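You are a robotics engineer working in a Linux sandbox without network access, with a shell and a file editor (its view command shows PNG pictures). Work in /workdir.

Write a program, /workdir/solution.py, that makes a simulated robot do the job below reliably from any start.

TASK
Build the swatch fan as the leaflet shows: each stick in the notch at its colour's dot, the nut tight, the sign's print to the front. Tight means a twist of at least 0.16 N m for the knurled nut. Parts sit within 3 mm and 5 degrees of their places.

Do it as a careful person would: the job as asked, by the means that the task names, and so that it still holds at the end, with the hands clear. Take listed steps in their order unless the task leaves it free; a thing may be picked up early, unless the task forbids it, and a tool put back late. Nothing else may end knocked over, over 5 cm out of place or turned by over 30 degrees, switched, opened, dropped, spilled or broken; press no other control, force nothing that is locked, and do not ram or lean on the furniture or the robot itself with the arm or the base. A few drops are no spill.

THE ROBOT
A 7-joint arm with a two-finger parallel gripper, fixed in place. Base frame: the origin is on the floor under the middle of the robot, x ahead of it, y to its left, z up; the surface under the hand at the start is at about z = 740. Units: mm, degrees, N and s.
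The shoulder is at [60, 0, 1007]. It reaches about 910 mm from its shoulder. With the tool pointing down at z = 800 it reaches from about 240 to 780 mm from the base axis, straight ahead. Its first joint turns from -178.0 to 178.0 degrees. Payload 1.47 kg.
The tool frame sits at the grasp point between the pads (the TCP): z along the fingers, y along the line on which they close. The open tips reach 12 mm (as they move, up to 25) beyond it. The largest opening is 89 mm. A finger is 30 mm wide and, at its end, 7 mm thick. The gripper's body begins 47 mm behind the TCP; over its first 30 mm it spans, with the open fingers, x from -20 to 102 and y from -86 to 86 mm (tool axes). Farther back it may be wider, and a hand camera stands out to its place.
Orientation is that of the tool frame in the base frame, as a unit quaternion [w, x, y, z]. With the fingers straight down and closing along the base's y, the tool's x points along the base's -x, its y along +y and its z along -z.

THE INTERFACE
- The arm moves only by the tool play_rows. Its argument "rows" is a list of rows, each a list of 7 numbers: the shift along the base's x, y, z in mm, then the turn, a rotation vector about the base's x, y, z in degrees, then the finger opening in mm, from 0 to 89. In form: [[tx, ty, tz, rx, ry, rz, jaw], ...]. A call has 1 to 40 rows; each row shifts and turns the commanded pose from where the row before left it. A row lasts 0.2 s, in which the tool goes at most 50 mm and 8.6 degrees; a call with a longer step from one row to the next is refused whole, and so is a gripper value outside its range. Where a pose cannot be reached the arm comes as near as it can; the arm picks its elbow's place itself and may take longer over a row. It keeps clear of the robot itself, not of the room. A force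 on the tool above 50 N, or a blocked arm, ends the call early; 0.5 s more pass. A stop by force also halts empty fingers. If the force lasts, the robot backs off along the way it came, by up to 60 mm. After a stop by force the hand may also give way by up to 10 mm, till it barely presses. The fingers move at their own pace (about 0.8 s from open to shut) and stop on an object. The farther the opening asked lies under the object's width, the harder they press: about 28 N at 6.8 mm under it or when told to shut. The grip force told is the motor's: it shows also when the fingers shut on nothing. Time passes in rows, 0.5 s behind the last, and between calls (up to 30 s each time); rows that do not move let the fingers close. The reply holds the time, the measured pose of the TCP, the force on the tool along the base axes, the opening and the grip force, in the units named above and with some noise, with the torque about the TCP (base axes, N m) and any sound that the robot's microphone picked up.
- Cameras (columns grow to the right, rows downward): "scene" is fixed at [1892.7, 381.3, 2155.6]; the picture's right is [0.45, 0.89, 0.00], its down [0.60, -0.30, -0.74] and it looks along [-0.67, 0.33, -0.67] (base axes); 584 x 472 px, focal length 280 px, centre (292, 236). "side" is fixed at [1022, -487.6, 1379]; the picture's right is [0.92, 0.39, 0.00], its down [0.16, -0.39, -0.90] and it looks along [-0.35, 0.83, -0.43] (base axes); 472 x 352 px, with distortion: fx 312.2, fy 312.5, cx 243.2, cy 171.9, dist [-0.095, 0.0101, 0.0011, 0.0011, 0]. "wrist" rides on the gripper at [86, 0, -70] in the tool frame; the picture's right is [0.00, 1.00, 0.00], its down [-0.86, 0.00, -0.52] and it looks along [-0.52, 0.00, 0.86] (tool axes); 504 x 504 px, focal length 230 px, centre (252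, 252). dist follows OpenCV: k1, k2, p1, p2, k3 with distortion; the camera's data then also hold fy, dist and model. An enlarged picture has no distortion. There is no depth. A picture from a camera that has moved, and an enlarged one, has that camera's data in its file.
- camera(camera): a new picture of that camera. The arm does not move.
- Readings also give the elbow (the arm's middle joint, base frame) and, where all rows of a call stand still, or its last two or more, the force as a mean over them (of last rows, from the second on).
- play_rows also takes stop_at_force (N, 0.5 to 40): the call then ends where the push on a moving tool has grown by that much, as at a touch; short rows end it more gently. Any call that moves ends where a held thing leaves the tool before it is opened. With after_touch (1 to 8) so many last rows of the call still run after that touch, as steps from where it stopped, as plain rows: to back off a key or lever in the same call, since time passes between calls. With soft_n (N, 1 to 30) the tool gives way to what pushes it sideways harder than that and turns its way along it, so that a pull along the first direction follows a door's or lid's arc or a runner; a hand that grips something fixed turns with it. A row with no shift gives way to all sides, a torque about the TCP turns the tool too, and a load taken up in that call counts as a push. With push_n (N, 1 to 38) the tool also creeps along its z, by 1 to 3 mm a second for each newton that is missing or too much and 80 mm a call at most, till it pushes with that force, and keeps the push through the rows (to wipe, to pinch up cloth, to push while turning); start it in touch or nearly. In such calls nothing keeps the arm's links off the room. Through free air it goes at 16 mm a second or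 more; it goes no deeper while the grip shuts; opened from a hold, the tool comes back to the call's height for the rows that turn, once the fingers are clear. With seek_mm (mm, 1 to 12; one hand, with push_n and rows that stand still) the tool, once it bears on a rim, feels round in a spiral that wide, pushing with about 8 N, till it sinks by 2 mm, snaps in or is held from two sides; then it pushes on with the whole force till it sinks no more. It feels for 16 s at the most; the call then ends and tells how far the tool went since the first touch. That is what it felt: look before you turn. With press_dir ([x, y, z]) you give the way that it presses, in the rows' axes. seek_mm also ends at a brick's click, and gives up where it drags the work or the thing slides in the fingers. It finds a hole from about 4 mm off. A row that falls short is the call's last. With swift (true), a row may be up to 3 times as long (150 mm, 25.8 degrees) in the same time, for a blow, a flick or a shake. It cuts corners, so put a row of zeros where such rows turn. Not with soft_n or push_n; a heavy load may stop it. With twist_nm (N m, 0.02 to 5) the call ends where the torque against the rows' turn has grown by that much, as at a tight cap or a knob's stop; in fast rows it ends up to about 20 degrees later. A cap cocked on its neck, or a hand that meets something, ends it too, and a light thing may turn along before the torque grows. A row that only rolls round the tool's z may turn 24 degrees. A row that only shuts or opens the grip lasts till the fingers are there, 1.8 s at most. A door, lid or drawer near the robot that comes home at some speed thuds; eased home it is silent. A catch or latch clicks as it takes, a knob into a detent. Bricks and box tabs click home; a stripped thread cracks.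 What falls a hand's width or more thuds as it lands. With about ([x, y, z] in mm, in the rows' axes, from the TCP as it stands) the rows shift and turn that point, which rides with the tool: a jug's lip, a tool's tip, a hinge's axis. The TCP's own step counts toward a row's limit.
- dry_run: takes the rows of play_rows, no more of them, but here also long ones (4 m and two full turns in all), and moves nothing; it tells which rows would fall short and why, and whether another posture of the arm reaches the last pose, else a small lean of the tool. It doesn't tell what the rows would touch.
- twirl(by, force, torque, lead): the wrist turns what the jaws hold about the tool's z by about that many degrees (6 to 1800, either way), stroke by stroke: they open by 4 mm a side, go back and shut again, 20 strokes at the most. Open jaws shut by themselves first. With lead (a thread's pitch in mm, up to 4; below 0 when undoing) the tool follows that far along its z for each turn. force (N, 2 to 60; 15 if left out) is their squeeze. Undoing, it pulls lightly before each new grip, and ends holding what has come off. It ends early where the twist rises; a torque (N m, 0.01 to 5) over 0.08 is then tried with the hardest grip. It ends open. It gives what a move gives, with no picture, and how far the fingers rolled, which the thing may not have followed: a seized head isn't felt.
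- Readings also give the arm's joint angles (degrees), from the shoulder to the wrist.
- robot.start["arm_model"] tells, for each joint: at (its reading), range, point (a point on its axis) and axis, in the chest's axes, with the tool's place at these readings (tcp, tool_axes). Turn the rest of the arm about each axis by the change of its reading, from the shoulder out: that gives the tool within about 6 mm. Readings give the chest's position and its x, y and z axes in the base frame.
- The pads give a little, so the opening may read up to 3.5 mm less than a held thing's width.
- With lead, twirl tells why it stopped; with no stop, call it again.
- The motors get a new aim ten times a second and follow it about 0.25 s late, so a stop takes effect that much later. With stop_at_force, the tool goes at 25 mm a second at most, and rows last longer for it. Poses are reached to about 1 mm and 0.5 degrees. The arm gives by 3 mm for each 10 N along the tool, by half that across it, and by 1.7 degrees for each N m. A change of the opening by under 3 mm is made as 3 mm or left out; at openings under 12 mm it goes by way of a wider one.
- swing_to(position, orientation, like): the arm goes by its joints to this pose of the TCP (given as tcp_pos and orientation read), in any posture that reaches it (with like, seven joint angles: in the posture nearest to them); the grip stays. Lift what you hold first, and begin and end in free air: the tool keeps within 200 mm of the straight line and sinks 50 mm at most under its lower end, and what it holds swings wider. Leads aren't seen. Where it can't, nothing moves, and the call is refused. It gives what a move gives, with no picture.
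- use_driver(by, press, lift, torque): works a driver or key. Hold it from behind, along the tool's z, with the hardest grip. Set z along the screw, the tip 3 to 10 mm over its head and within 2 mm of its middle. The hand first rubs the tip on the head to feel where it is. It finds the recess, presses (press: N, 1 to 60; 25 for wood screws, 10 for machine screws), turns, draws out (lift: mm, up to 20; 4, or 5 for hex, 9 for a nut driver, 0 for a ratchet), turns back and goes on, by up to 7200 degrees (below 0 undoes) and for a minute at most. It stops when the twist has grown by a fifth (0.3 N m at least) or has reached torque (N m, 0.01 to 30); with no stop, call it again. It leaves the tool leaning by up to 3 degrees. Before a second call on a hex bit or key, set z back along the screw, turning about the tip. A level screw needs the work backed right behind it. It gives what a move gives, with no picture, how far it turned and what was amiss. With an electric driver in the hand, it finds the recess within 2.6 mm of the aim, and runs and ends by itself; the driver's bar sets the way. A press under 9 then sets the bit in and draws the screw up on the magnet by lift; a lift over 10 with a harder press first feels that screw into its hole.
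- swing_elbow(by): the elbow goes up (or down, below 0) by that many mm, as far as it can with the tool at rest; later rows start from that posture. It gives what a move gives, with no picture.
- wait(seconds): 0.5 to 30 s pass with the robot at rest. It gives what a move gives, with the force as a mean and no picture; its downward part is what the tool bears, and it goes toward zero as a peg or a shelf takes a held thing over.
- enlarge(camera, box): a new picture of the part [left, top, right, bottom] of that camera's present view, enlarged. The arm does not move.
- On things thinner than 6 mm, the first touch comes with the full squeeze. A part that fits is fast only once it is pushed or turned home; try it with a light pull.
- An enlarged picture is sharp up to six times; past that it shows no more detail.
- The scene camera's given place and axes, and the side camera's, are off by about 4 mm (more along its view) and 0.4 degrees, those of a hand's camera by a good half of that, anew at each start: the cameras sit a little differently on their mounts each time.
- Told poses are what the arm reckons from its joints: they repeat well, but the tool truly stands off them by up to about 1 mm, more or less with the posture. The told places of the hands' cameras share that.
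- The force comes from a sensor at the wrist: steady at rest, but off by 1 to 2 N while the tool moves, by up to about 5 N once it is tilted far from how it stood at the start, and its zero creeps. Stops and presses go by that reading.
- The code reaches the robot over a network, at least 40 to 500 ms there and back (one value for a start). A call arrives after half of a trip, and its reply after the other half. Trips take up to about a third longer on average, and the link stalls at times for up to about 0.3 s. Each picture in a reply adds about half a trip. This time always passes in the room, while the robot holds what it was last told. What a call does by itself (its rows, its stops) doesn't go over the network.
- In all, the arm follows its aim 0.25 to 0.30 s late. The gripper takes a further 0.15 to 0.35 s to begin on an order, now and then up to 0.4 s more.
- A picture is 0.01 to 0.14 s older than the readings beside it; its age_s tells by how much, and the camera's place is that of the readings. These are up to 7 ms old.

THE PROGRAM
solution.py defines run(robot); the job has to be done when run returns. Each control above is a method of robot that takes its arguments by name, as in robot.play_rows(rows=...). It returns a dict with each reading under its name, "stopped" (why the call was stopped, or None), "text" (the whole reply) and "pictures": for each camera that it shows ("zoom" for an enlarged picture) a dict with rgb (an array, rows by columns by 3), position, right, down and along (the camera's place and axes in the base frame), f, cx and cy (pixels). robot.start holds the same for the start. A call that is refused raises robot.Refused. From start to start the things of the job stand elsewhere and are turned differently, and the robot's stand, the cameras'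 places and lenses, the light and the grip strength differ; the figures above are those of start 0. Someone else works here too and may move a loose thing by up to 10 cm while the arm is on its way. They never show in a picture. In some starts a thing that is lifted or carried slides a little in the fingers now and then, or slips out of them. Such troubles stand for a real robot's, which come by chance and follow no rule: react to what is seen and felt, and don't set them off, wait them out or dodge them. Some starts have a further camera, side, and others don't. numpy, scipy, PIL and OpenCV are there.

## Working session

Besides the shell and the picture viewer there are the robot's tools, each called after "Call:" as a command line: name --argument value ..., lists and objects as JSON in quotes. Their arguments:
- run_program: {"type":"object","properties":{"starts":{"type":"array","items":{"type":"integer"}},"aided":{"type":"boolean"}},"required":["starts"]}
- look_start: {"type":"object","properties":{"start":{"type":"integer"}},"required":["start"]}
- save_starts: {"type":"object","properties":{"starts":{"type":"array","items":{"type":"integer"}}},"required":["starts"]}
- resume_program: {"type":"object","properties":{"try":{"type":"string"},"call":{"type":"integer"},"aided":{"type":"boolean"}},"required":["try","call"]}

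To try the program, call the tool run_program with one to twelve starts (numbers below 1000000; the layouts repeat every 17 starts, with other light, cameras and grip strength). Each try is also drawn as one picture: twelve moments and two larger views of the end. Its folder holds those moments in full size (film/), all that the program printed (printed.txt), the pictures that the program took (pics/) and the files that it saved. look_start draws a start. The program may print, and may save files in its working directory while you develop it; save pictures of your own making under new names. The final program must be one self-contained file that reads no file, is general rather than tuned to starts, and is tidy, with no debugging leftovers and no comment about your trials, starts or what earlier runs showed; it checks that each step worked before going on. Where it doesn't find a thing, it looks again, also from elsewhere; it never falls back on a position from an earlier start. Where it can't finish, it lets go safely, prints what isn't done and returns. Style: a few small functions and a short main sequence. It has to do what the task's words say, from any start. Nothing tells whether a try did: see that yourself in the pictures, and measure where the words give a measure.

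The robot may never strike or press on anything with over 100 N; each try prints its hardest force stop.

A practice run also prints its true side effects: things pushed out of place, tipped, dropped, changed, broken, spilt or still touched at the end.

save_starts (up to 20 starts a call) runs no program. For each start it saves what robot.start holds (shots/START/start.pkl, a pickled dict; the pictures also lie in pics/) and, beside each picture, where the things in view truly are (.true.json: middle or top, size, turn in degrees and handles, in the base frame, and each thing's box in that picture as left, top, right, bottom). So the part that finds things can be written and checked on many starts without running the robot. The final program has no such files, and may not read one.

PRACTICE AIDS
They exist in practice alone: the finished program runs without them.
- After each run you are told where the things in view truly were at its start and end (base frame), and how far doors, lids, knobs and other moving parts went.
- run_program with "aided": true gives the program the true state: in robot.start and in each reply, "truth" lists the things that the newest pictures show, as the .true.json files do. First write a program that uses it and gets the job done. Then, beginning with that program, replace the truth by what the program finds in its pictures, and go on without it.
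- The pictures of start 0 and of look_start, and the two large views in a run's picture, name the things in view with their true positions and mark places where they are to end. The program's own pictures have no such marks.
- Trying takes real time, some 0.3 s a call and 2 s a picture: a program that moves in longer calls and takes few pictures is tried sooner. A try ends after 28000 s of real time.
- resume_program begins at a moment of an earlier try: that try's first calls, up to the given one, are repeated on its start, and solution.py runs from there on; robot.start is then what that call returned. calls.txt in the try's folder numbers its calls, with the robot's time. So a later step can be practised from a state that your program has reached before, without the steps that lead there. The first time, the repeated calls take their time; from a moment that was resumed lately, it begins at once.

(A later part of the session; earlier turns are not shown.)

Call:
run_program --starts '[0,1,2,3,5,7,9,10,12,13,15,16]' --aided true

```text
start 0: the program ran to its end; ended at 18 s after 22 calls; force stops 0; side effects: none; picture: runs/009_start0/film.png
truly, at the start (base frame, mm): swatch fan stand middle [490.0, 317.0, 787.0], turned -49.0 degrees; white swatch stick middle [663.0, 169.0, 760.0], turned -38.0 degrees; beige swatch stick middle [271.0, 579.0, 760.0], turned -45.0 degrees; yellow swatch stick middle [769.0, 86.0, 760.0], turned -38.0 degrees; orange swatch stick middle [335.0, 516.0, 760.0], turned -45.0 degrees; red swatch stick middle [734.0, 114.0, 760.0], turned -38.0 degrees; pink swatch stick middle [207.0, 642.0, 760.0], turned -45.0 degrees; purple swatch stick middle [367.0, 484.0, 760.0], turned -45.0 degrees; blue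 swatch stick middle [805.0, 59.0, 760.0], turned -38.0 degrees; teal swatch stick middle [239.0, 611.0, 760.0], turned -45.0 degrees; green swatch stick middle [627.0, 197.0, 760.0], turned -38.0 degrees; brown swatch stick middle [303.0, 547.0, 760.0], turned -45.0 degrees; black swatch stick middle [698.0, 142.0, 760.0], turned -38.0 degrees; cover disc middle [210.0, 485.0, 759.0], turned -45.0 degrees; shade sign middle [680.0, 17.0, 765.0], turned -38.0 degrees; knurled nut middle [590.0, 88.0, 755.0], turned -38.0 degrees
truly, at the end (base frame, mm): swatch fan stand middle [490.0, 317.0, 787.0], turned -49.0 degrees; white swatch stick middle [663.0, 169.0, 760.0], turned -38.0 degrees; beige swatch stick middle [271.0, 579.0, 760.0], turned -45.0 degrees; yellow swatch stick middle [769.0, 86.0, 760.0], turned -38.0 degrees; orange swatch stick middle [335.0, 516.0, 760.0], turned -45.0 degrees; red swatch stick middle [734.0, 114.0, 760.0], turned -38.0 degrees; pink swatch stick middle [207.0, 642.0, 760.0], turned -45.0 degrees; purple swatch stick middle [367.0, 484.0, 760.0], turned -45.0 degrees; blue swatch stick middle [805.0, 59.0, 760.0], turned -38.0 degrees; teal swatch stick middle [239.0, 611.0, 760.0], turned -45.0 degrees; green swatch stick middle [627.0, 197.0, 760.0], turned -38.0 degrees; brown swatch stick middle [303.0, 547.0, 760.0], turned -45.0 degrees; black swatch stick middle [698.0, 142.0, 760.0], turned -38.0 degrees; cover disc middle [210.0, 485.0, 759.0], turned -45.0 degrees; shade sign middle [680.0, 17.0, 765.0], turned -38.0 degrees; knurled nut middle [590.0, 88.0, 755.0], turned -38.0 degrees

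start 1: the program ran to its end; ended at 16 s after 22 calls; force stops 0; side effects: none; picture: runs/009_start1/film.png
truly, at the start (base frame, mm): swatch fan stand middle [482.0, 333.0, 787.0], turned -49.0 degrees; spacer collar middle [422.0, 580.0, 746.0], turned -108.0 degrees; white swatch stick middle [652.0, 144.0, 760.0], turned -25.0 degrees; beige swatch stick middle [273.0, 549.0, 760.0], turned -48.0 degrees; yellow swatch stick middle [774.0, 87.0, 760.0], turned -25.0 degrees; orange swatch stick middle [333.0, 482.0, 760.0], turned -48.0 degrees; red swatch stick middle [733.0, 106.0, 760.0], turned -25.0 degrees; pink swatch stick middle [212.0, 615.0, 760.0], turned -48.0 degrees; purple swatch stick middle [363.0, 448.0, 760.0], turned -48.0 degrees; blue swatch stick middle [815.0, 68.0, 760.0], turned -25.0 degrees; teal swatch stick middle [243.0, 582.0, 760.0], turned -48.0 degrees; green swatch stick middle [611.0, 164.0, 760.0], turned -25.0 degrees; brown swatch stick middle [303.0, 515.0, 760.0], turned -48.0 degrees; black swatch stick middle [693.0, 125.0, 760.0], turned -25.0 degrees; cover disc middle [207.0, 458.0, 759.0], turned -48.0 degrees; steel washer middle [260.0, 399.0, 761.0], turned -48.0 degrees
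truly, at the end (base frame, mm): swatch fan stand middle [482.0, 333.0, 787.0], turned -49.0 degrees; white swatch stick middle [652.0, 144.0, 760.0], turned -25.0 degrees; yellow swatch stick middle [774.0, 87.0, 760.0], turned -25.0 degrees; red swatch stick middle [733.0, 106.0, 760.0], turned -25.0 degrees; purple swatch stick middle [363.0, 448.0, 760.0], turned -48.0 degrees; blue swatch stick middle [815.0, 68.0, 760.0], turned -25.0 degrees; green swatch stick middle [611.0, 164.0, 760.0], turned -25.0 degrees; black swatch stick middle [693.0, 125.0, 760.0], turned -25.0 degrees; shade sign middle [703.0, 0.0, 765.0], turned -25.0 degrees; knurled nut middle [599.0, 49.0, 755.0], turned -25.0 degrees

start 2: the program ran to its end; ended at 29 s after 25 calls; force stops 0; side effects: none; picture: runs/009_start2/film.png
truly, at the start (base frame, mm): swatch fan stand middle [498.0, 363.0, 787.0], turned 58.0 degrees; white swatch stick middle [647.0, 210.0, 760.0], turned -32.0 degrees; beige swatch stick middle [289.0, 604.0, 760.0], turned -48.0 degrees; yellow swatch stick middle [761.0, 138.0, 760.0], turned -32.0 degrees; orange swatch stick middle [349.0, 537.0, 760.0], turned -48.0 degrees; red swatch stick middle [723.0, 162.0, 760.0], turned -32.0 degrees; pink swatch stick middle [229.0, 671.0, 760.0], turned -48.0 degrees; purple swatch stick middle [379.0, 504.0, 760.0], turned -48.0 degrees; blue swatch stick middle [800.0, 114.0, 760.0], turned -32.0 degrees; teal swatch stick middle [259.0, 638.0, 760.0], turned -48.0 degrees; green swatch stick middle [609.0, 234.0, 760.0], turned -32.0 degrees; brown swatch stick middle [319.0, 571.0, 760.0], turned -48.0 degrees; black swatch stick middle [685.0, 186.0, 760.0], turned -32.0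 degrees; cover disc middle [222.0, 514.0, 759.0], turned -48.0 degrees; shade sign middle [680.0, 60.0, 765.0], turned -32.0 degrees; knurled nut middle [583.0, 121.0, 755.0], turned -32.0 degrees
truly, at the end (base frame, mm): swatch fan stand middle [498.0, 363.0, 787.0], turned 58.0 degrees; white swatch stick middle [647.0, 210.0, 760.0], turned -32.0 degrees; beige swatch stick middle [289.0, 604.0, 760.0], turned -48.0 degrees; yellow swatch stick middle [761.0, 138.0, 760.0], turned -32.0 degrees; orange swatch stick middle [349.0, 537.0, 760.0], turned -48.0 degrees; red swatch stick middle [723.0, 162.0, 760.0], turned -32.0 degrees; pink swatch stick middle [229.0, 671.0, 760.0], turned -48.0 degrees; purple swatch stick middle [379.0, 504.0, 760.0], turned -48.0 degrees; blue swatch stick middle [800.0, 114.0, 760.0], turned -32.0 degrees; teal swatch stick middle [259.0, 638.0, 760.0], turned -48.0 degrees; green swatch stick middle [609.0, 234.0, 760.0], turned -32.0 degrees; brown swatch stick middle [319.0, 571.0, 760.0], turned -48.0 degrees; black swatch stick middle [685.0, 186.0, 760.0], turned -32.0 degrees; cover disc middle [222.0, 514.0, 759.0], turned -48.0 degrees; shade sign middle [680.0, 60.0, 765.0], turned -32.0 degrees; knurled nut middle [583.0, 121.0, 755.0], turned -32.0 degrees

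start 3: the program ran to its end; ended at 22 s after 21 calls; force stops 0; side effects: none; picture: runs/009_start3/film.png
truly, at the start (base frame, mm): swatch fan stand middle [429.0, 327.0, 787.0], turned -50.0 degrees; white swatch stick middle [620.0, 190.0, 760.0], turned -49.0 degrees; beige swatch stick middle [228.0, 554.0, 760.0], turned -44.0 degrees; yellow swatch stick middle [709.0, 89.0, 760.0], turned -49.0 degrees; orange swatch stick middle [292.0, 491.0, 760.0], turned -44.0 degrees; red swatch stick middle [679.0, 123.0, 760.0], turned -49.0 degrees; pink swatch stick middle [163.0, 617.0, 760.0], turned -44.0 degrees; purple swatch stick middle [325.0, 460.0, 760.0], turned -44.0 degrees; blue swatch stick middle [739.0, 55.0, 760.0], turned -49.0 degrees; teal swatch stick middle [195.0, 585.0, 760.0], turned -44.0 degrees; green swatch stick middle [590.0, 224.0, 760.0], turned -49.0 degrees; brown swatch stick middle [260.0, 523.0, 760.0], turned -44.0 degrees; black swatch stick middle [650.0, 156.0, 760.0], turned -49.0 degrees; cover disc middle [168.0, 460.0, 759.0], turned -44.0 degrees; steel washer middle [225.0, 404.0, 761.0], turned -44.0 degrees; shade sign middle [609.0, 37.0, 765.0], turned -49.0 degrees
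truly, at the end (base frame, mm): swatch fan stand middle [429.0, 327.0, 787.0], turned -50.0 degrees; white swatch stick middle [620.0, 190.0, 760.0], turned -49.0 degrees; beige swatch stick middle [228.0, 554.0, 760.0], turned -44.0 degrees; yellow swatch stick middle [709.0, 89.0, 760.0], turned -49.0 degrees; orange swatch stick middle [292.0, 491.0, 760.0], turned -44.0 degrees; red swatch stick middle [679.0, 123.0, 760.0], turned -49.0 degrees; pink swatch stick middle [163.0, 617.0, 760.0], turned -44.0 degrees; purple swatch stick middle [325.0, 460.0, 760.0], turned -44.0 degrees; blue swatch stick middle [739.0, 55.0, 760.0], turned -49.0 degrees; teal swatch stick middle [195.0, 585.0, 760.0], turned -44.0 degrees; green swatch stick middle [590.0, 224.0, 760.0], turned -49.0 degrees; brown swatch stick middle [260.0, 523.0, 760.0], turned -44.0 degrees; black swatch stick middle [650.0, 156.0, 760.0], turned -49.0 degrees; cover disc middle [168.0, 460.0, 759.0], turned -44.0 degrees; shade sign middle [609.0, 37.0, 765.0], turned -49.0 degrees; knurled nut middle [513.0, 118.0, 755.0], turned -46.0 degrees

start 5: the program ran to its end; ended at 21 s after 21 calls; force stops 0; side effects: none; picture: runs/009_start5/film.png
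truly, at the start (base frame, mm): swatch fan stand middle [528.0, 294.0, 787.0], turned 26.0 degrees; white swatch stick middle [730.0, 159.0, 760.0], turned -42.0 degrees; beige swatch stick middle [371.0, 567.0, 760.0], turned -44.0 degrees; yellow swatch stick middle [830.0, 68.0, 760.0], turned -42.0 degrees; orange swatch stick middle [436.0, 505.0, 760.0], turned -44.0 degrees; red swatch stick middle [797.0, 98.0, 760.0], turned -42.0 degrees; pink swatch stick middle [306.0, 630.0, 760.0], turned -44.0 degrees; purple swatch stick middle [468.0, 474.0, 760.0], turned -44.0 degrees; blue swatch stick middle [864.0, 38.0, 760.0], turned -42.0 degrees; teal swatch stick middle [339.0, 599.0, 760.0], turned -44.0 degrees; green swatch stick middle [696.0, 189.0, 760.0], turned -42.0 degrees; brown swatch stick middle [404.0, 536.0, 760.0], turned -44.0 degrees; black swatch stick middle [763.0, 129.0, 760.0], turned -42.0 degrees; cover disc middle [311.0, 473.0, 759.0], turned -44.0 degrees; steel washer middle [369.0, 418.0, 761.0], turned -44.0 degrees; shade sign middle [736.0, 5.0, 765.0], turned -42.0 degrees
truly, at the end (base frame, mm): swatch fan stand middle [528.0, 294.0, 787.0], turned 26.0 degrees; white swatch stick middle [730.0, 159.0, 760.0], turned -42.0 degrees; beige swatch stick middle [371.0, 567.0, 760.0], turned -44.0 degrees; yellow swatch stick middle [830.0, 68.0, 760.0], turned -42.0 degrees; orange swatch stick middle [436.0, 505.0, 760.0], turned -44.0 degrees; red swatch stick middle [797.0, 98.0, 760.0], turned -42.0 degrees; pink swatch stick middle [306.0, 630.0, 760.0], turned -44.0 degrees; purple swatch stick middle [468.0, 474.0, 760.0], turned -44.0 degrees; blue swatch stick middle [864.0, 38.0, 760.0], turned -42.0 degrees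; teal swatch stick middle [339.0, 599.0, 760.0], turned -44.0 degrees; green swatch stick middle [696.0, 189.0, 760.0], turned -42.0 degrees; brown swatch stick middle [404.0, 536.0, 760.0], turned -44.0 degrees; black swatch stick middle [763.0, 129.0, 760.0], turned -42.0 degrees; shade sign middle [736.0, 5.0, 765.0], turned -42.0 degrees

start 7: the program crashed; ended at 3 s after 2 calls; force stops 0; side effects: none; picture: runs/009_start7/film.png
truly, at the start (base frame, mm): swatch fan stand middle [475.0, -28.0, 787.0], turned -13.0 degrees; spacer collar middle [348.0, 207.0, 751.0], turned 23.0 degrees; white swatch stick middle [492.0, -262.0, 760.0], turned -94.0 degrees; beige swatch stick middle [492.0, 286.0, 760.0], turned -86.0 degrees; yellow swatch stick middle [484.0, -396.0, 760.0], turned -94.0 degrees; orange swatch stick middle [498.0, 196.0, 760.0], turned -86.0 degrees; red swatch stick middle [486.0, -352.0, 760.0], turned -94.0 degrees; pink swatch stick middle [487.0, 376.0, 760.0], turned -86.0 degrees; purple swatch stick middle [500.0, 151.0, 760.0], turned -86.0 degrees; blue swatch stick middle [481.0, -441.0, 760.0], turned -94.0 degrees; teal swatch stick middle [489.0, 331.0, 760.0], turned -86.0 degrees; green swatch stick middle [495.0, -217.0, 760.0], turned -94.0 degrees; brown swatch stick middle [495.0, 241.0, 760.0], turned -86.0 degrees; black swatch stick middle [489.0, -307.0, 760.0], turned -94.0 degrees; cover disc middle [384.0, 257.0, 759.0], turned -86.0 degrees; steel washer middle [389.0, 177.0, 761.0], turned -86.0 degrees
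truly, at the end (base frame, mm): swatch fan stand middle [475.0, -28.0, 787.0], turned -13.0 degrees; spacer collar middle [348.0, 207.0, 751.0], turned 23.0 degrees; white swatch stick middle [492.0, -262.0, 760.0], turned -94.0 degrees; beige swatch stick middle [492.0, 286.0, 760.0], turned -86.0 degrees; yellow swatch stick middle [484.0, -396.0, 760.0], turned -94.0 degrees; orange swatch stick middle [498.0, 196.0, 760.0], turned -86.0 degrees; red swatch stick middle [486.0, -352.0, 760.0], turned -94.0 degrees; pink swatch stick middle [487.0, 376.0, 760.0], turned -86.0 degrees; purple swatch stick middle [500.0, 151.0, 760.0], turned -86.0 degrees; blue swatch stick middle [481.0, -441.0, 760.0], turned -94.0 degrees; teal swatch stick middle [489.0, 331.0, 760.0], turned -86.0 degrees; green swatch stick middle [495.0, -217.0, 760.0], turned -94.0 degrees; brown swatch stick middle [495.0, 241.0, 760.0], turned -86.0 degrees; black swatch stick middle [489.0, -307.0, 760.0], turned -94.0 degrees; cover disc middle [384.0, 257.0, 759.0], turned -86.0 degrees; steel washer middle [389.0, 177.0, 761.0], turned -86.0 degrees
Traceback (most recent call last):
  File "solution.py", line 187, in run
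    arm.swing(hand_at(p,az+180,31))
    ~~~~~~~~~^^^^^^^^^^^^^^^^^^^^^^
  File "solution.py", line 136, in swing
    self.reading = self.robot.swing_to(
                   ~~~~~~~~~~~~~~~~~~~^
  File "solution.py", line 173, in call
    try: out=getattr(s.r,name)(**kw)
             ~~~~~~~~~~~~~~~~~^^^^^^
Refused: it found no way there; nothing moved

start 9: the program ran to its end; ended at 16 s after 23 calls; force stops 0; side effects: none; picture: runs/009_start9/film.png
truly, at the start (base frame, mm): swatch fan stand middle [448.0, -110.0, 787.0], turned -94.0 degrees; spacer collar middle [402.0, 294.0, 754.0], turned -73.0 degrees; white swatch stick middle [503.0, -342.0, 760.0], turned -93.0 degrees; beige swatch stick middle [531.0, 217.0, 760.0], turned -93.0 degrees; yellow swatch stick middle [495.0, -477.0, 760.0], turned -93.0 degrees; orange swatch stick middle [527.0, 127.0, 760.0], turned -93.0 degrees; red swatch stick middle [498.0, -432.0, 760.0], turned -93.0 degrees; pink swatch stick middle [535.0, 307.0, 760.0], turned -93.0 degrees; purple swatch stick middle [525.0, 82.0, 760.0], turned -93.0 degrees; blue swatch stick middle [492.0, -522.0, 760.0], turned -93.0 degrees; teal swatch stick middle [533.0, 262.0, 760.0], turned -93.0 degrees; green swatch stick middle [506.0, -297.0, 760.0], turned -93.0 degrees; brown swatch stick middle [529.0, 172.0, 760.0], turned -93.0 degrees; black swatch stick middle [501.0, -387.0, 760.0], turned -93.0 degrees; cover disc middle [420.0, 199.0, 759.0], turned -93.0 degrees; steel washer middle [417.0, 120.0, 761.0], turned -93.0 degrees
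truly, at the end (base frame, mm): swatch fan stand middle [448.0, -110.0, 787.0], turned -94.0 degrees; white swatch stick middle [503.0, -342.0, 760.0], turned -93.0 degrees; beige swatch stick middle [531.0, 217.0, 760.0], turned -93.0 degrees; yellow swatch stick middle [495.0, -477.0, 760.0], turned -93.0 degrees; orange swatch stick middle [527.0, 127.0, 760.0], turned -93.0 degrees; red swatch stick middle [498.0, -432.0, 760.0], turned -93.0 degrees; pink swatch stick middle [535.0, 307.0, 760.0], turned -93.0 degrees; purple swatch stick middle [525.0, 82.0, 760.0], turned -93.0 degrees; blue swatch stick middle [492.0, -522.0, 760.0], turned -93.0 degrees; teal swatch stick middle [533.0, 262.0, 760.0], turned -93.0 degrees; green swatch stick middle [506.0, -297.0, 760.0], turned -93.0 degrees; brown swatch stick middle [529.0, 172.0, 760.0], turned -93.0 degrees; black swatch stick middle [501.0, -387.0, 760.0], turned -93.0 degrees; cover disc middle [420.0, 199.0, 759.0], turned -93.0 degrees; steel washer middle [417.0, 120.0, 761.0], turned -93.0 degrees; shade sign middle [388.0, -443.0, 765.0], turned -93.0 degrees

start 10: the program ran to its end; ended at 16 s after 21 calls; force stops 0; side effects: none; picture: runs/009_start10/film.png
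truly, at the start (base frame, mm): swatch fan stand middle [354.0, 324.0, 787.0], turned 70.0 degrees; spacer collar middle [-10.0, 579.0, 746.0], turned 110.0 degrees; white swatch stick middle [565.0, 212.0, 760.0], turned -40.0 degrees; beige swatch stick middle [202.0, 630.0, 760.0], turned -45.0 degrees; yellow swatch stick middle [669.0, 126.0, 760.0], turned -40.0 degrees; orange swatch stick middle [266.0, 567.0, 760.0], turned -45.0 degrees; red swatch stick middle [634.0, 154.0, 760.0], turned -40.0 degrees; pink swatch stick middle [138.0, 694.0, 760.0], turned -45.0 degrees; purple swatch stick middle [298.0, 535.0, 760.0], turned -45.0 degrees; blue swatch stick middle [703.0, 97.0, 760.0], turned -40.0 degrees; teal swatch stick middle [170.0, 662.0, 760.0], turned -45.0 degrees; green swatch stick middle [531.0, 241.0, 760.0], turned -40.0 degrees; brown swatch stick middle [234.0, 599.0, 760.0], turned -45.0 degrees; black swatch stick middle [600.0, 183.0, 760.0], turned -40.0 degrees; cover disc middle [141.0, 537.0, 759.0], turned -45.0 degrees; steel washer middle [198.0, 480.0, 761.0], turned -45.0 degrees
truly, at the end (base frame, mm): swatch fan stand middle [354.0, 324.0, 787.0], turned 70.0 degrees; spacer collar middle [-10.0, 579.0, 746.0], turned 110.0 degrees; white swatch stick middle [565.0, 212.0, 760.0], turned -40.0 degrees; beige swatch stick middle [202.0, 630.0, 760.0], turned -45.0 degrees; yellow swatch stick middle [669.0, 126.0, 760.0], turned -40.0 degrees; orange swatch stick middle [266.0, 567.0, 760.0], turned -45.0 degrees; red swatch stick middle [634.0, 154.0, 760.0], turned -40.0 degrees; pink swatch stick middle [138.0, 694.0, 760.0], turned -45.0 degrees; purple swatch stick middle [298.0, 535.0, 760.0], turned -45.0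 degrees; blue swatch stick middle [703.0, 97.0, 760.0], turned -40.0 degrees; teal swatch stick middle [170.0, 662.0, 760.0], turned -45.0 degrees; green swatch stick middle [531.0, 241.0, 760.0], turned -40.0 degrees; brown swatch stick middle [234.0, 599.0, 760.0], turned -45.0 degrees; black swatch stick middle [600.0, 183.0, 760.0], turned -40.0 degrees; cover disc middle [141.0, 537.0, 759.0], turned -45.0 degrees; steel washer middle [198.0, 480.0, 761.0], turned -45.0 degrees

start 12: the program ran to its end; ended at 14 s after 21 calls; force stops 0; side effects: none; picture: runs/009_start12/film.png
truly, at the start (base frame, mm): swatch fan stand middle [370.0, 401.0, 787.0], turned -51.0 degrees; spacer collar middle [52.0, 599.0, 746.0], turned 74.0 degrees; white swatch stick middle [540.0, 257.0, 760.0], turned -42.0 degrees; beige swatch stick middle [192.0, 710.0, 760.0], turned -46.0 degrees; yellow swatch stick middle [641.0, 167.0, 760.0], turned -42.0 degrees; orange swatch stick middle [254.0, 644.0, 760.0], turned -46.0 degrees; red swatch stick middle [607.0, 197.0, 760.0], turned -42.0 degrees; pink swatch stick middle [129.0, 775.0, 760.0], turned -46.0 degrees; purple swatch stick middle [285.0, 612.0, 760.0], turned -46.0 degrees; blue swatch stick middle [674.0, 137.0, 760.0], turned -42.0 degrees; teal swatch stick middle [161.0, 742.0, 760.0], turned -46.0 degrees; green swatch stick middle [506.0, 287.0, 760.0], turned -42.0 degrees; brown swatch stick middle [223.0, 677.0, 760.0], turned -46.0 degrees; black swatch stick middle [573.0, 227.0, 760.0], turned -42.0 degrees; cover disc middle [128.0, 618.0, 759.0], turned -46.0 degrees; steel washer middle [183.0, 560.0, 761.0], turned -46.0 degrees
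truly, at the end (base frame, mm): swatch fan stand middle [370.0, 401.0, 787.0], turned -51.0 degrees; white swatch stick middle [540.0, 257.0, 760.0], turned -42.0 degrees; beige swatch stick middle [192.0, 710.0, 760.0], turned -46.0 degrees; yellow swatch stick middle [641.0, 167.0, 760.0], turned -42.0 degrees; orange swatch stick middle [254.0, 644.0, 760.0], turned -46.0 degrees; red swatch stick middle [607.0, 197.0, 760.0], turned -42.0 degrees; pink swatch stick middle [129.0, 775.0, 760.0], turned -46.0 degrees; purple swatch stick middle [285.0, 612.0, 760.0], turned -46.0 degrees; blue swatch stick middle [674.0, 137.0, 760.0], turned -42.0 degrees; teal swatch stick middle [161.0, 742.0, 760.0], turned -46.0 degrees; green swatch stick middle [506.0, 287.0, 760.0], turned -42.0 degrees; brown swatch stick middle [223.0, 677.0, 760.0], turned -46.0 degrees; black swatch stick middle [573.0, 227.0, 760.0], turned -42.0 degrees; cover disc middle [128.0, 618.0, 759.0], turned -46.0 degrees; shade sign middle [547.0, 104.0, 765.0], turned -42.0 degrees; knurled nut middle [461.0, 180.0, 755.0], turned -42.0 degrees

start 13: the program ran to its end; ended at 14 s after 23 calls; force stops 0; side effects: none; picture: runs/009_start13/film.png
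truly, at the start (base frame, mm): swatch fan stand middle [507.0, -88.0, 787.0], turned -170.0 degrees; spacer collar middle [359.0, 236.0, 754.0], turned -143.0 degrees; white swatch stick middle [492.0, -357.0, 760.0], turned -86.0 degrees; beige swatch stick middle [485.0, 194.0, 760.0], turned -90.0 degrees; yellow swatch stick middle [500.0, -492.0, 760.0], turned -86.0 degrees; orange swatch stick middle [485.0, 104.0, 760.0], turned -90.0 degrees; red swatch stick middle [497.0, -447.0, 760.0], turned -86.0 degrees; pink swatch stick middle [484.0, 284.0, 760.0], turned -90.0 degrees; purple swatch stick middle [485.0, 59.0, 760.0], turned -90.0 degrees; blue swatch stick middle [503.0, -537.0, 760.0], turned -86.0 degrees; teal swatch stick middle [484.0, 239.0, 760.0], turned -90.0 degrees; green swatch stick middle [489.0, -312.0, 760.0], turned -86.0 degrees; brown swatch stick middle [485.0, 149.0, 760.0], turned -90.0 degrees; black swatch stick middle [495.0, -402.0, 760.0], turned -86.0 degrees; cover disc middle [375.0, 171.0, 759.0], turned -90.0 degrees; steel washer middle [376.0, 91.0, 761.0], turned -90.0 degrees
truly, at the end (base frame, mm): swatch fan stand middle [507.0, -88.0, 787.0], turned -170.0 degrees; white swatch stick middle [492.0, -357.0, 760.0], turned -86.0 degrees; beige swatch stick middle [485.0, 194.0, 760.0], turned -90.0 degrees; yellow swatch stick middle [500.0, -492.0, 760.0], turned -86.0 degrees; orange swatch stick middle [485.0, 104.0, 760.0], turned -90.0 degrees; red swatch stick middle [497.0, -447.0, 760.0], turned -86.0 degrees; pink swatch stick middle [484.0, 284.0, 760.0], turned -90.0 degrees; purple swatch stick middle [485.0, 59.0, 760.0], turned -90.0 degrees; blue swatch stick middle [503.0, -537.0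, 760.0], turned -86.0 degrees; teal swatch stick middle [484.0, 239.0, 760.0], turned -90.0 degrees; green swatch stick middle [489.0, -312.0, 760.0], turned -86.0 degrees; brown swatch stick middle [485.0, 149.0, 760.0], turned -90.0 degrees; black swatch stick middle [495.0, -402.0, 760.0], turned -86.0 degrees; cover disc middle [375.0, 171.0, 759.0], turned -90.0 degrees; steel washer middle [376.0, 91.0, 761.0], turned -90.0 degrees; shade sign middle [389.0, -471.0, 765.0], turned -86.0 degrees

start 15: the program ran to its end; ended at 18 s after 24 calls; force stops 0; side effects: none; picture: runs/009_start15/film.png
truly, at the start (base frame, mm): swatch fan stand middle [499.0, 258.0, 787.0], turned -150.0 degrees; spacer collar middle [264.0, 303.0, 746.0], turned 112.0 degrees; white swatch stick middle [664.0, 86.0, 760.0], turned -38.0 degrees; beige swatch stick middle [300.0, 509.0, 760.0], turned -41.0 degrees; yellow swatch stick middle [771.0, 3.0, 760.0], turned -38.0 degrees; orange swatch stick middle [368.0, 450.0, 760.0], turned -41.0 degrees; red swatch stick middle [735.0, 31.0, 760.0], turned -38.0 degrees; pink swatch stick middle [232.0, 568.0, 760.0], turned -41.0 degrees; purple swatch stick middle [402.0, 420.0, 760.0], turned -41.0 degrees; blue swatch stick middle [807.0, -24.0, 760.0], turned -38.0 degrees; teal swatch stick middle [266.0, 538.0, 760.0], turned -41.0 degrees; green swatch stick middle [628.0, 113.0, 760.0], turned -38.0 degrees; brown swatch stick middle [334.0, 479.0, 760.0], turned -41.0 degrees; black swatch stick middle [700.0, 58.0, 760.0], turned -38.0 degrees; shade sign middle [682.0, -67.0, 765.0], turned -38.0 degrees; knurled nut middle [591.0, 3.0, 755.0], turned -38.0 degrees
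truly, at the end (base frame, mm): swatch fan stand middle [499.0, 258.0, 787.0], turned -150.0 degrees; spacer collar middle [264.0, 303.0, 746.0], turned 112.0 degrees; white swatch stick middle [664.0, 86.0, 760.0], turned -38.0 degrees; beige swatch stick middle [300.0, 509.0, 760.0], turned -41.0 degrees; yellow swatch stick middle [771.0, 3.0, 760.0], turned -38.0 degrees; orange swatch stick middle [368.0, 450.0, 760.0], turned -41.0 degrees; red swatch stick middle [735.0, 31.0, 760.0], turned -38.0 degrees; pink swatch stick middle [232.0, 568.0, 760.0], turned -41.0 degrees; purple swatch stick middle [402.0, 420.0, 760.0], turned -41.0 degrees; blue swatch stick middle [807.0, -24.0, 760.0], turned -38.0 degrees; teal swatch stick middle [266.0, 538.0, 760.0], turned -41.0 degrees; green swatch stick middle [628.0, 113.0, 760.0], turned -38.0 degrees; brown swatch stick middle [334.0, 479.0, 760.0], turned -41.0 degrees; black swatch stick middle [700.0, 58.0, 760.0], turned -38.0 degrees; shade sign middle [682.0, -67.0, 765.0], turned -38.0 degrees; knurled nut middle [591.0, 3.0, 755.0], turned -38.0 degrees

start 16: the program crashed; ended at 3 s after 2 calls; force stops 0; side effects: none; picture: runs/009_start16/film.png
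truly, at the start (base frame, mm): swatch fan stand middle [536.0, 302.0, 787.0], turned 144.0 degrees; spacer collar middle [143.0, 516.0, 754.0], turned -62.0 degrees; white swatch stick middle [722.0, 145.0, 760.0], turned -43.0 degrees; beige swatch stick middle [297.0, 551.0, 760.0], turned -39.0 degrees; yellow swatch stick middle [821.0, 53.0, 760.0], turned -43.0 degrees; orange swatch stick middle [368.0, 495.0, 760.0], turned -39.0 degrees; red swatch stick middle [788.0, 83.0, 760.0], turned -43.0 degrees; pink swatch stick middle [227.0, 607.0, 760.0], turned -39.0 degrees; purple swatch stick middle [403.0, 467.0, 760.0], turned -39.0 degrees; blue swatch stick middle [853.0, 22.0, 760.0], turned -43.0 degrees; teal swatch stick middle [262.0, 579.0, 760.0], turned -39.0 degrees; green swatch stick middle [689.0, 175.0, 760.0], turned -43.0 degrees; brown swatch stick middle [332.0, 523.0, 760.0], turned -39.0 degrees; black swatch stick middle [755.0, 114.0, 760.0], turned -43.0 degrees; cover disc middle [246.0, 451.0, 759.0], turned -39.0 degrees; steel washer middle [309.0, 401.0, 761.0], turned -39.0 degrees
truly, at the end (base frame, mm): swatch fan stand middle [536.0, 302.0, 787.0], turned 144.0 degrees; spacer collar middle [143.0, 516.0, 754.0], turned -62.0 degrees; white swatch stick middle [722.0, 145.0, 760.0], turned -43.0 degrees; beige swatch stick middle [297.0, 551.0, 760.0], turned -39.0 degrees; yellow swatch stick middle [821.0, 53.0, 760.0], turned -43.0 degrees; orange swatch stick middle [368.0, 495.0, 760.0], turned -39.0 degrees; red swatch stick middle [788.0, 83.0, 760.0], turned -43.0 degrees; pink swatch stick middle [227.0, 607.0, 760.0], turned -39.0 degrees; purple swatch stick middle [403.0, 467.0, 760.0], turned -39.0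 degrees; blue swatch stick middle [853.0, 22.0, 760.0], turned -43.0 degrees; teal swatch stick middle [262.0, 579.0, 760.0], turned -39.0 degrees; green swatch stick middle [689.0, 175.0, 760.0], turned -43.0 degrees; brown swatch stick middle [332.0, 523.0, 760.0], turned -39.0 degrees; black swatch stick middle [755.0, 114.0, 760.0], turned -43.0 degrees; cover disc middle [246.0, 451.0, 759.0], turned -39.0 degrees; steel washer middle [309.0, 401.0, 761.0], turned -39.0 degrees
Traceback (most recent call last):
  File "solution.py", line 187, in run
    arm.swing(hand_at(p,az+180,31))
    ~~~~~~~~~^^^^^^^^^^^^^^^^^^^^^^
  File "solution.py", line 136, in swing
    self.reading = self.robot.swing_to(
                   ~~~~~~~~~~~~~~~~~~~^
  File "solution.py", line 173, in call
    try: out=getattr(s.r,name)(**kw)
             ~~~~~~~~~~~~~~~~~^^^^^^
Refused: it found no way there; nothing moved
```

```bash
cd /workdir; ls runs; cat runs/*_start2/log.txt | cut -c1-220; for r in runs/0{09,1?,20}_*; do tail -5 $r/log.txt | head -1 | cut -c1-30; done
```

```text
002_start4
003_start4
004_start4
005_start4
006_start4
007_start4
008_start4
009_start0
009_start1
009_start10
009_start12
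009_start13
009_start15
009_start16
009_start2
009_start3
009_start5
009_start7
009_start9
#1 2.0s/1 play_rows {'rows': (2, [0.0, 0.0, 0.0, 0.0, 0.0, 0.0], 0.0)} [461.0, -41.4, 1004.1] [79, 61, -117, 120, 52, 96, 129] F [0.0, 0.0, 0.1] w 0.0 18.3 
#2 3.8s/2 swing_to {} [425.2, 16.0, 1008.4] [103, 50, -124, 128, 42, 87, 112] F [0.1, -0.1, -0.1] w 0.0 17.7 
#3 6.8s/4 swing_to {} [407.1, 44.5, 1011.8] [58, -38, -43, 134, -21, 73, 105] F [-0.2, 0.0, 0.0] w 0.0 18.2 
#4 8.2s/5 swing_to {} [388.7, 73.1, 1013.0] [50, -37, -33, 138, -14, 70, 96] F [-0.1, 0.0, 0.1] w 0.0 18.3 
#5 10.0s/6 swing_to {} [316.1, 187.0, 1021.9] [55, -45, -20, 147, -6, 63, 62] F [0.0, -0.4, 0.0] w 0.0 18.1 
#6 12.4s/8 swing_to {} [170.9, 415.9, 1040.2] [73, -30, 1, 145, 0, 34, 0] F [-0.4, 0.2, 0.0] w 0.0 17.8 
#7 enlarge {'box': [0, 0, 252, 252]}
#8 enlarge {'box': [252, 0, 504, 252]}
#9 enlarge {'box': [0, 252, 252, 504]}
#10 enlarge {'box': [252, 252, 504, 504]}
#11 17.0s/14 swing_to {} [412.6, 246.2, 1039.9] [34, -30, 0, 145, 0, 34, 0] F [0.1, 0.2, 0.0] w 0.0 17.7 
#12 enlarge {'box': [0, 0, 252, 252]}
#13 enlarge {'box': [252, 0, 504, 252]}
#14 enlarge {'box': [0, 252, 252, 504]}
#15 enlarge {'box': [252, 252, 504, 504]}
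#16 21.7s/18 swing_to {} [488.4, -38.7, 1039.8] [-4, -31, 0, 145, 0, 34, 0] F [0.3, 0.2, 0.1] w 0.0 19.0 
#17 enlarge {'box': [0, 0, 252, 252]}
#18 enlarge {'box': [252, 0, 504, 252]}
#19 enlarge {'box': [0, 252, 252, 504]}
#20 enlarge {'box': [252, 252, 504, 504]}
#21 26.3s/23 swing_to {} [363.7, -304.0, 1040.0] [-44, -31, -1, 145, 0, 34, 0] F [0.2, 0.2, 0.3] w 0.0 18.3 
#22 enlarge {'box': [0, 0, 252, 252]}
#23 enlarge {'box': [252, 0, 504, 252]}
#24 enlarge {'box': [0, 252, 252, 504]}
#25 enlarge {'box': [252, 252, 504, 504]}
#18 16.3s/16 swing_to {} [363.
#18 14.7s/15 swing_to {} [364.
#17 15.0s/15 swing_to {} [364.
#17 12.8s/14 swing_to {} [363.
#19 13.4s/14 swing_to {} [363.
#20 16.8s/17 swing_to {} [363.
#1 2.3s/1 play_rows {'rows': (
#21 26.3s/23 swing_to {} [363.
#17 19.3s/19 swing_to {} [364.
#17 18.8s/18 swing_to {} [364.
#1 2.2s/1 play_rows {'rows': (
#19 15.8s/16 swing_to {} [364.tail: cannot open 'runs/01?_*/log.txt' for reading: No such file or directory
tail: cannot open 'runs/020_*/log.txt' for reading: No such file or directory
```

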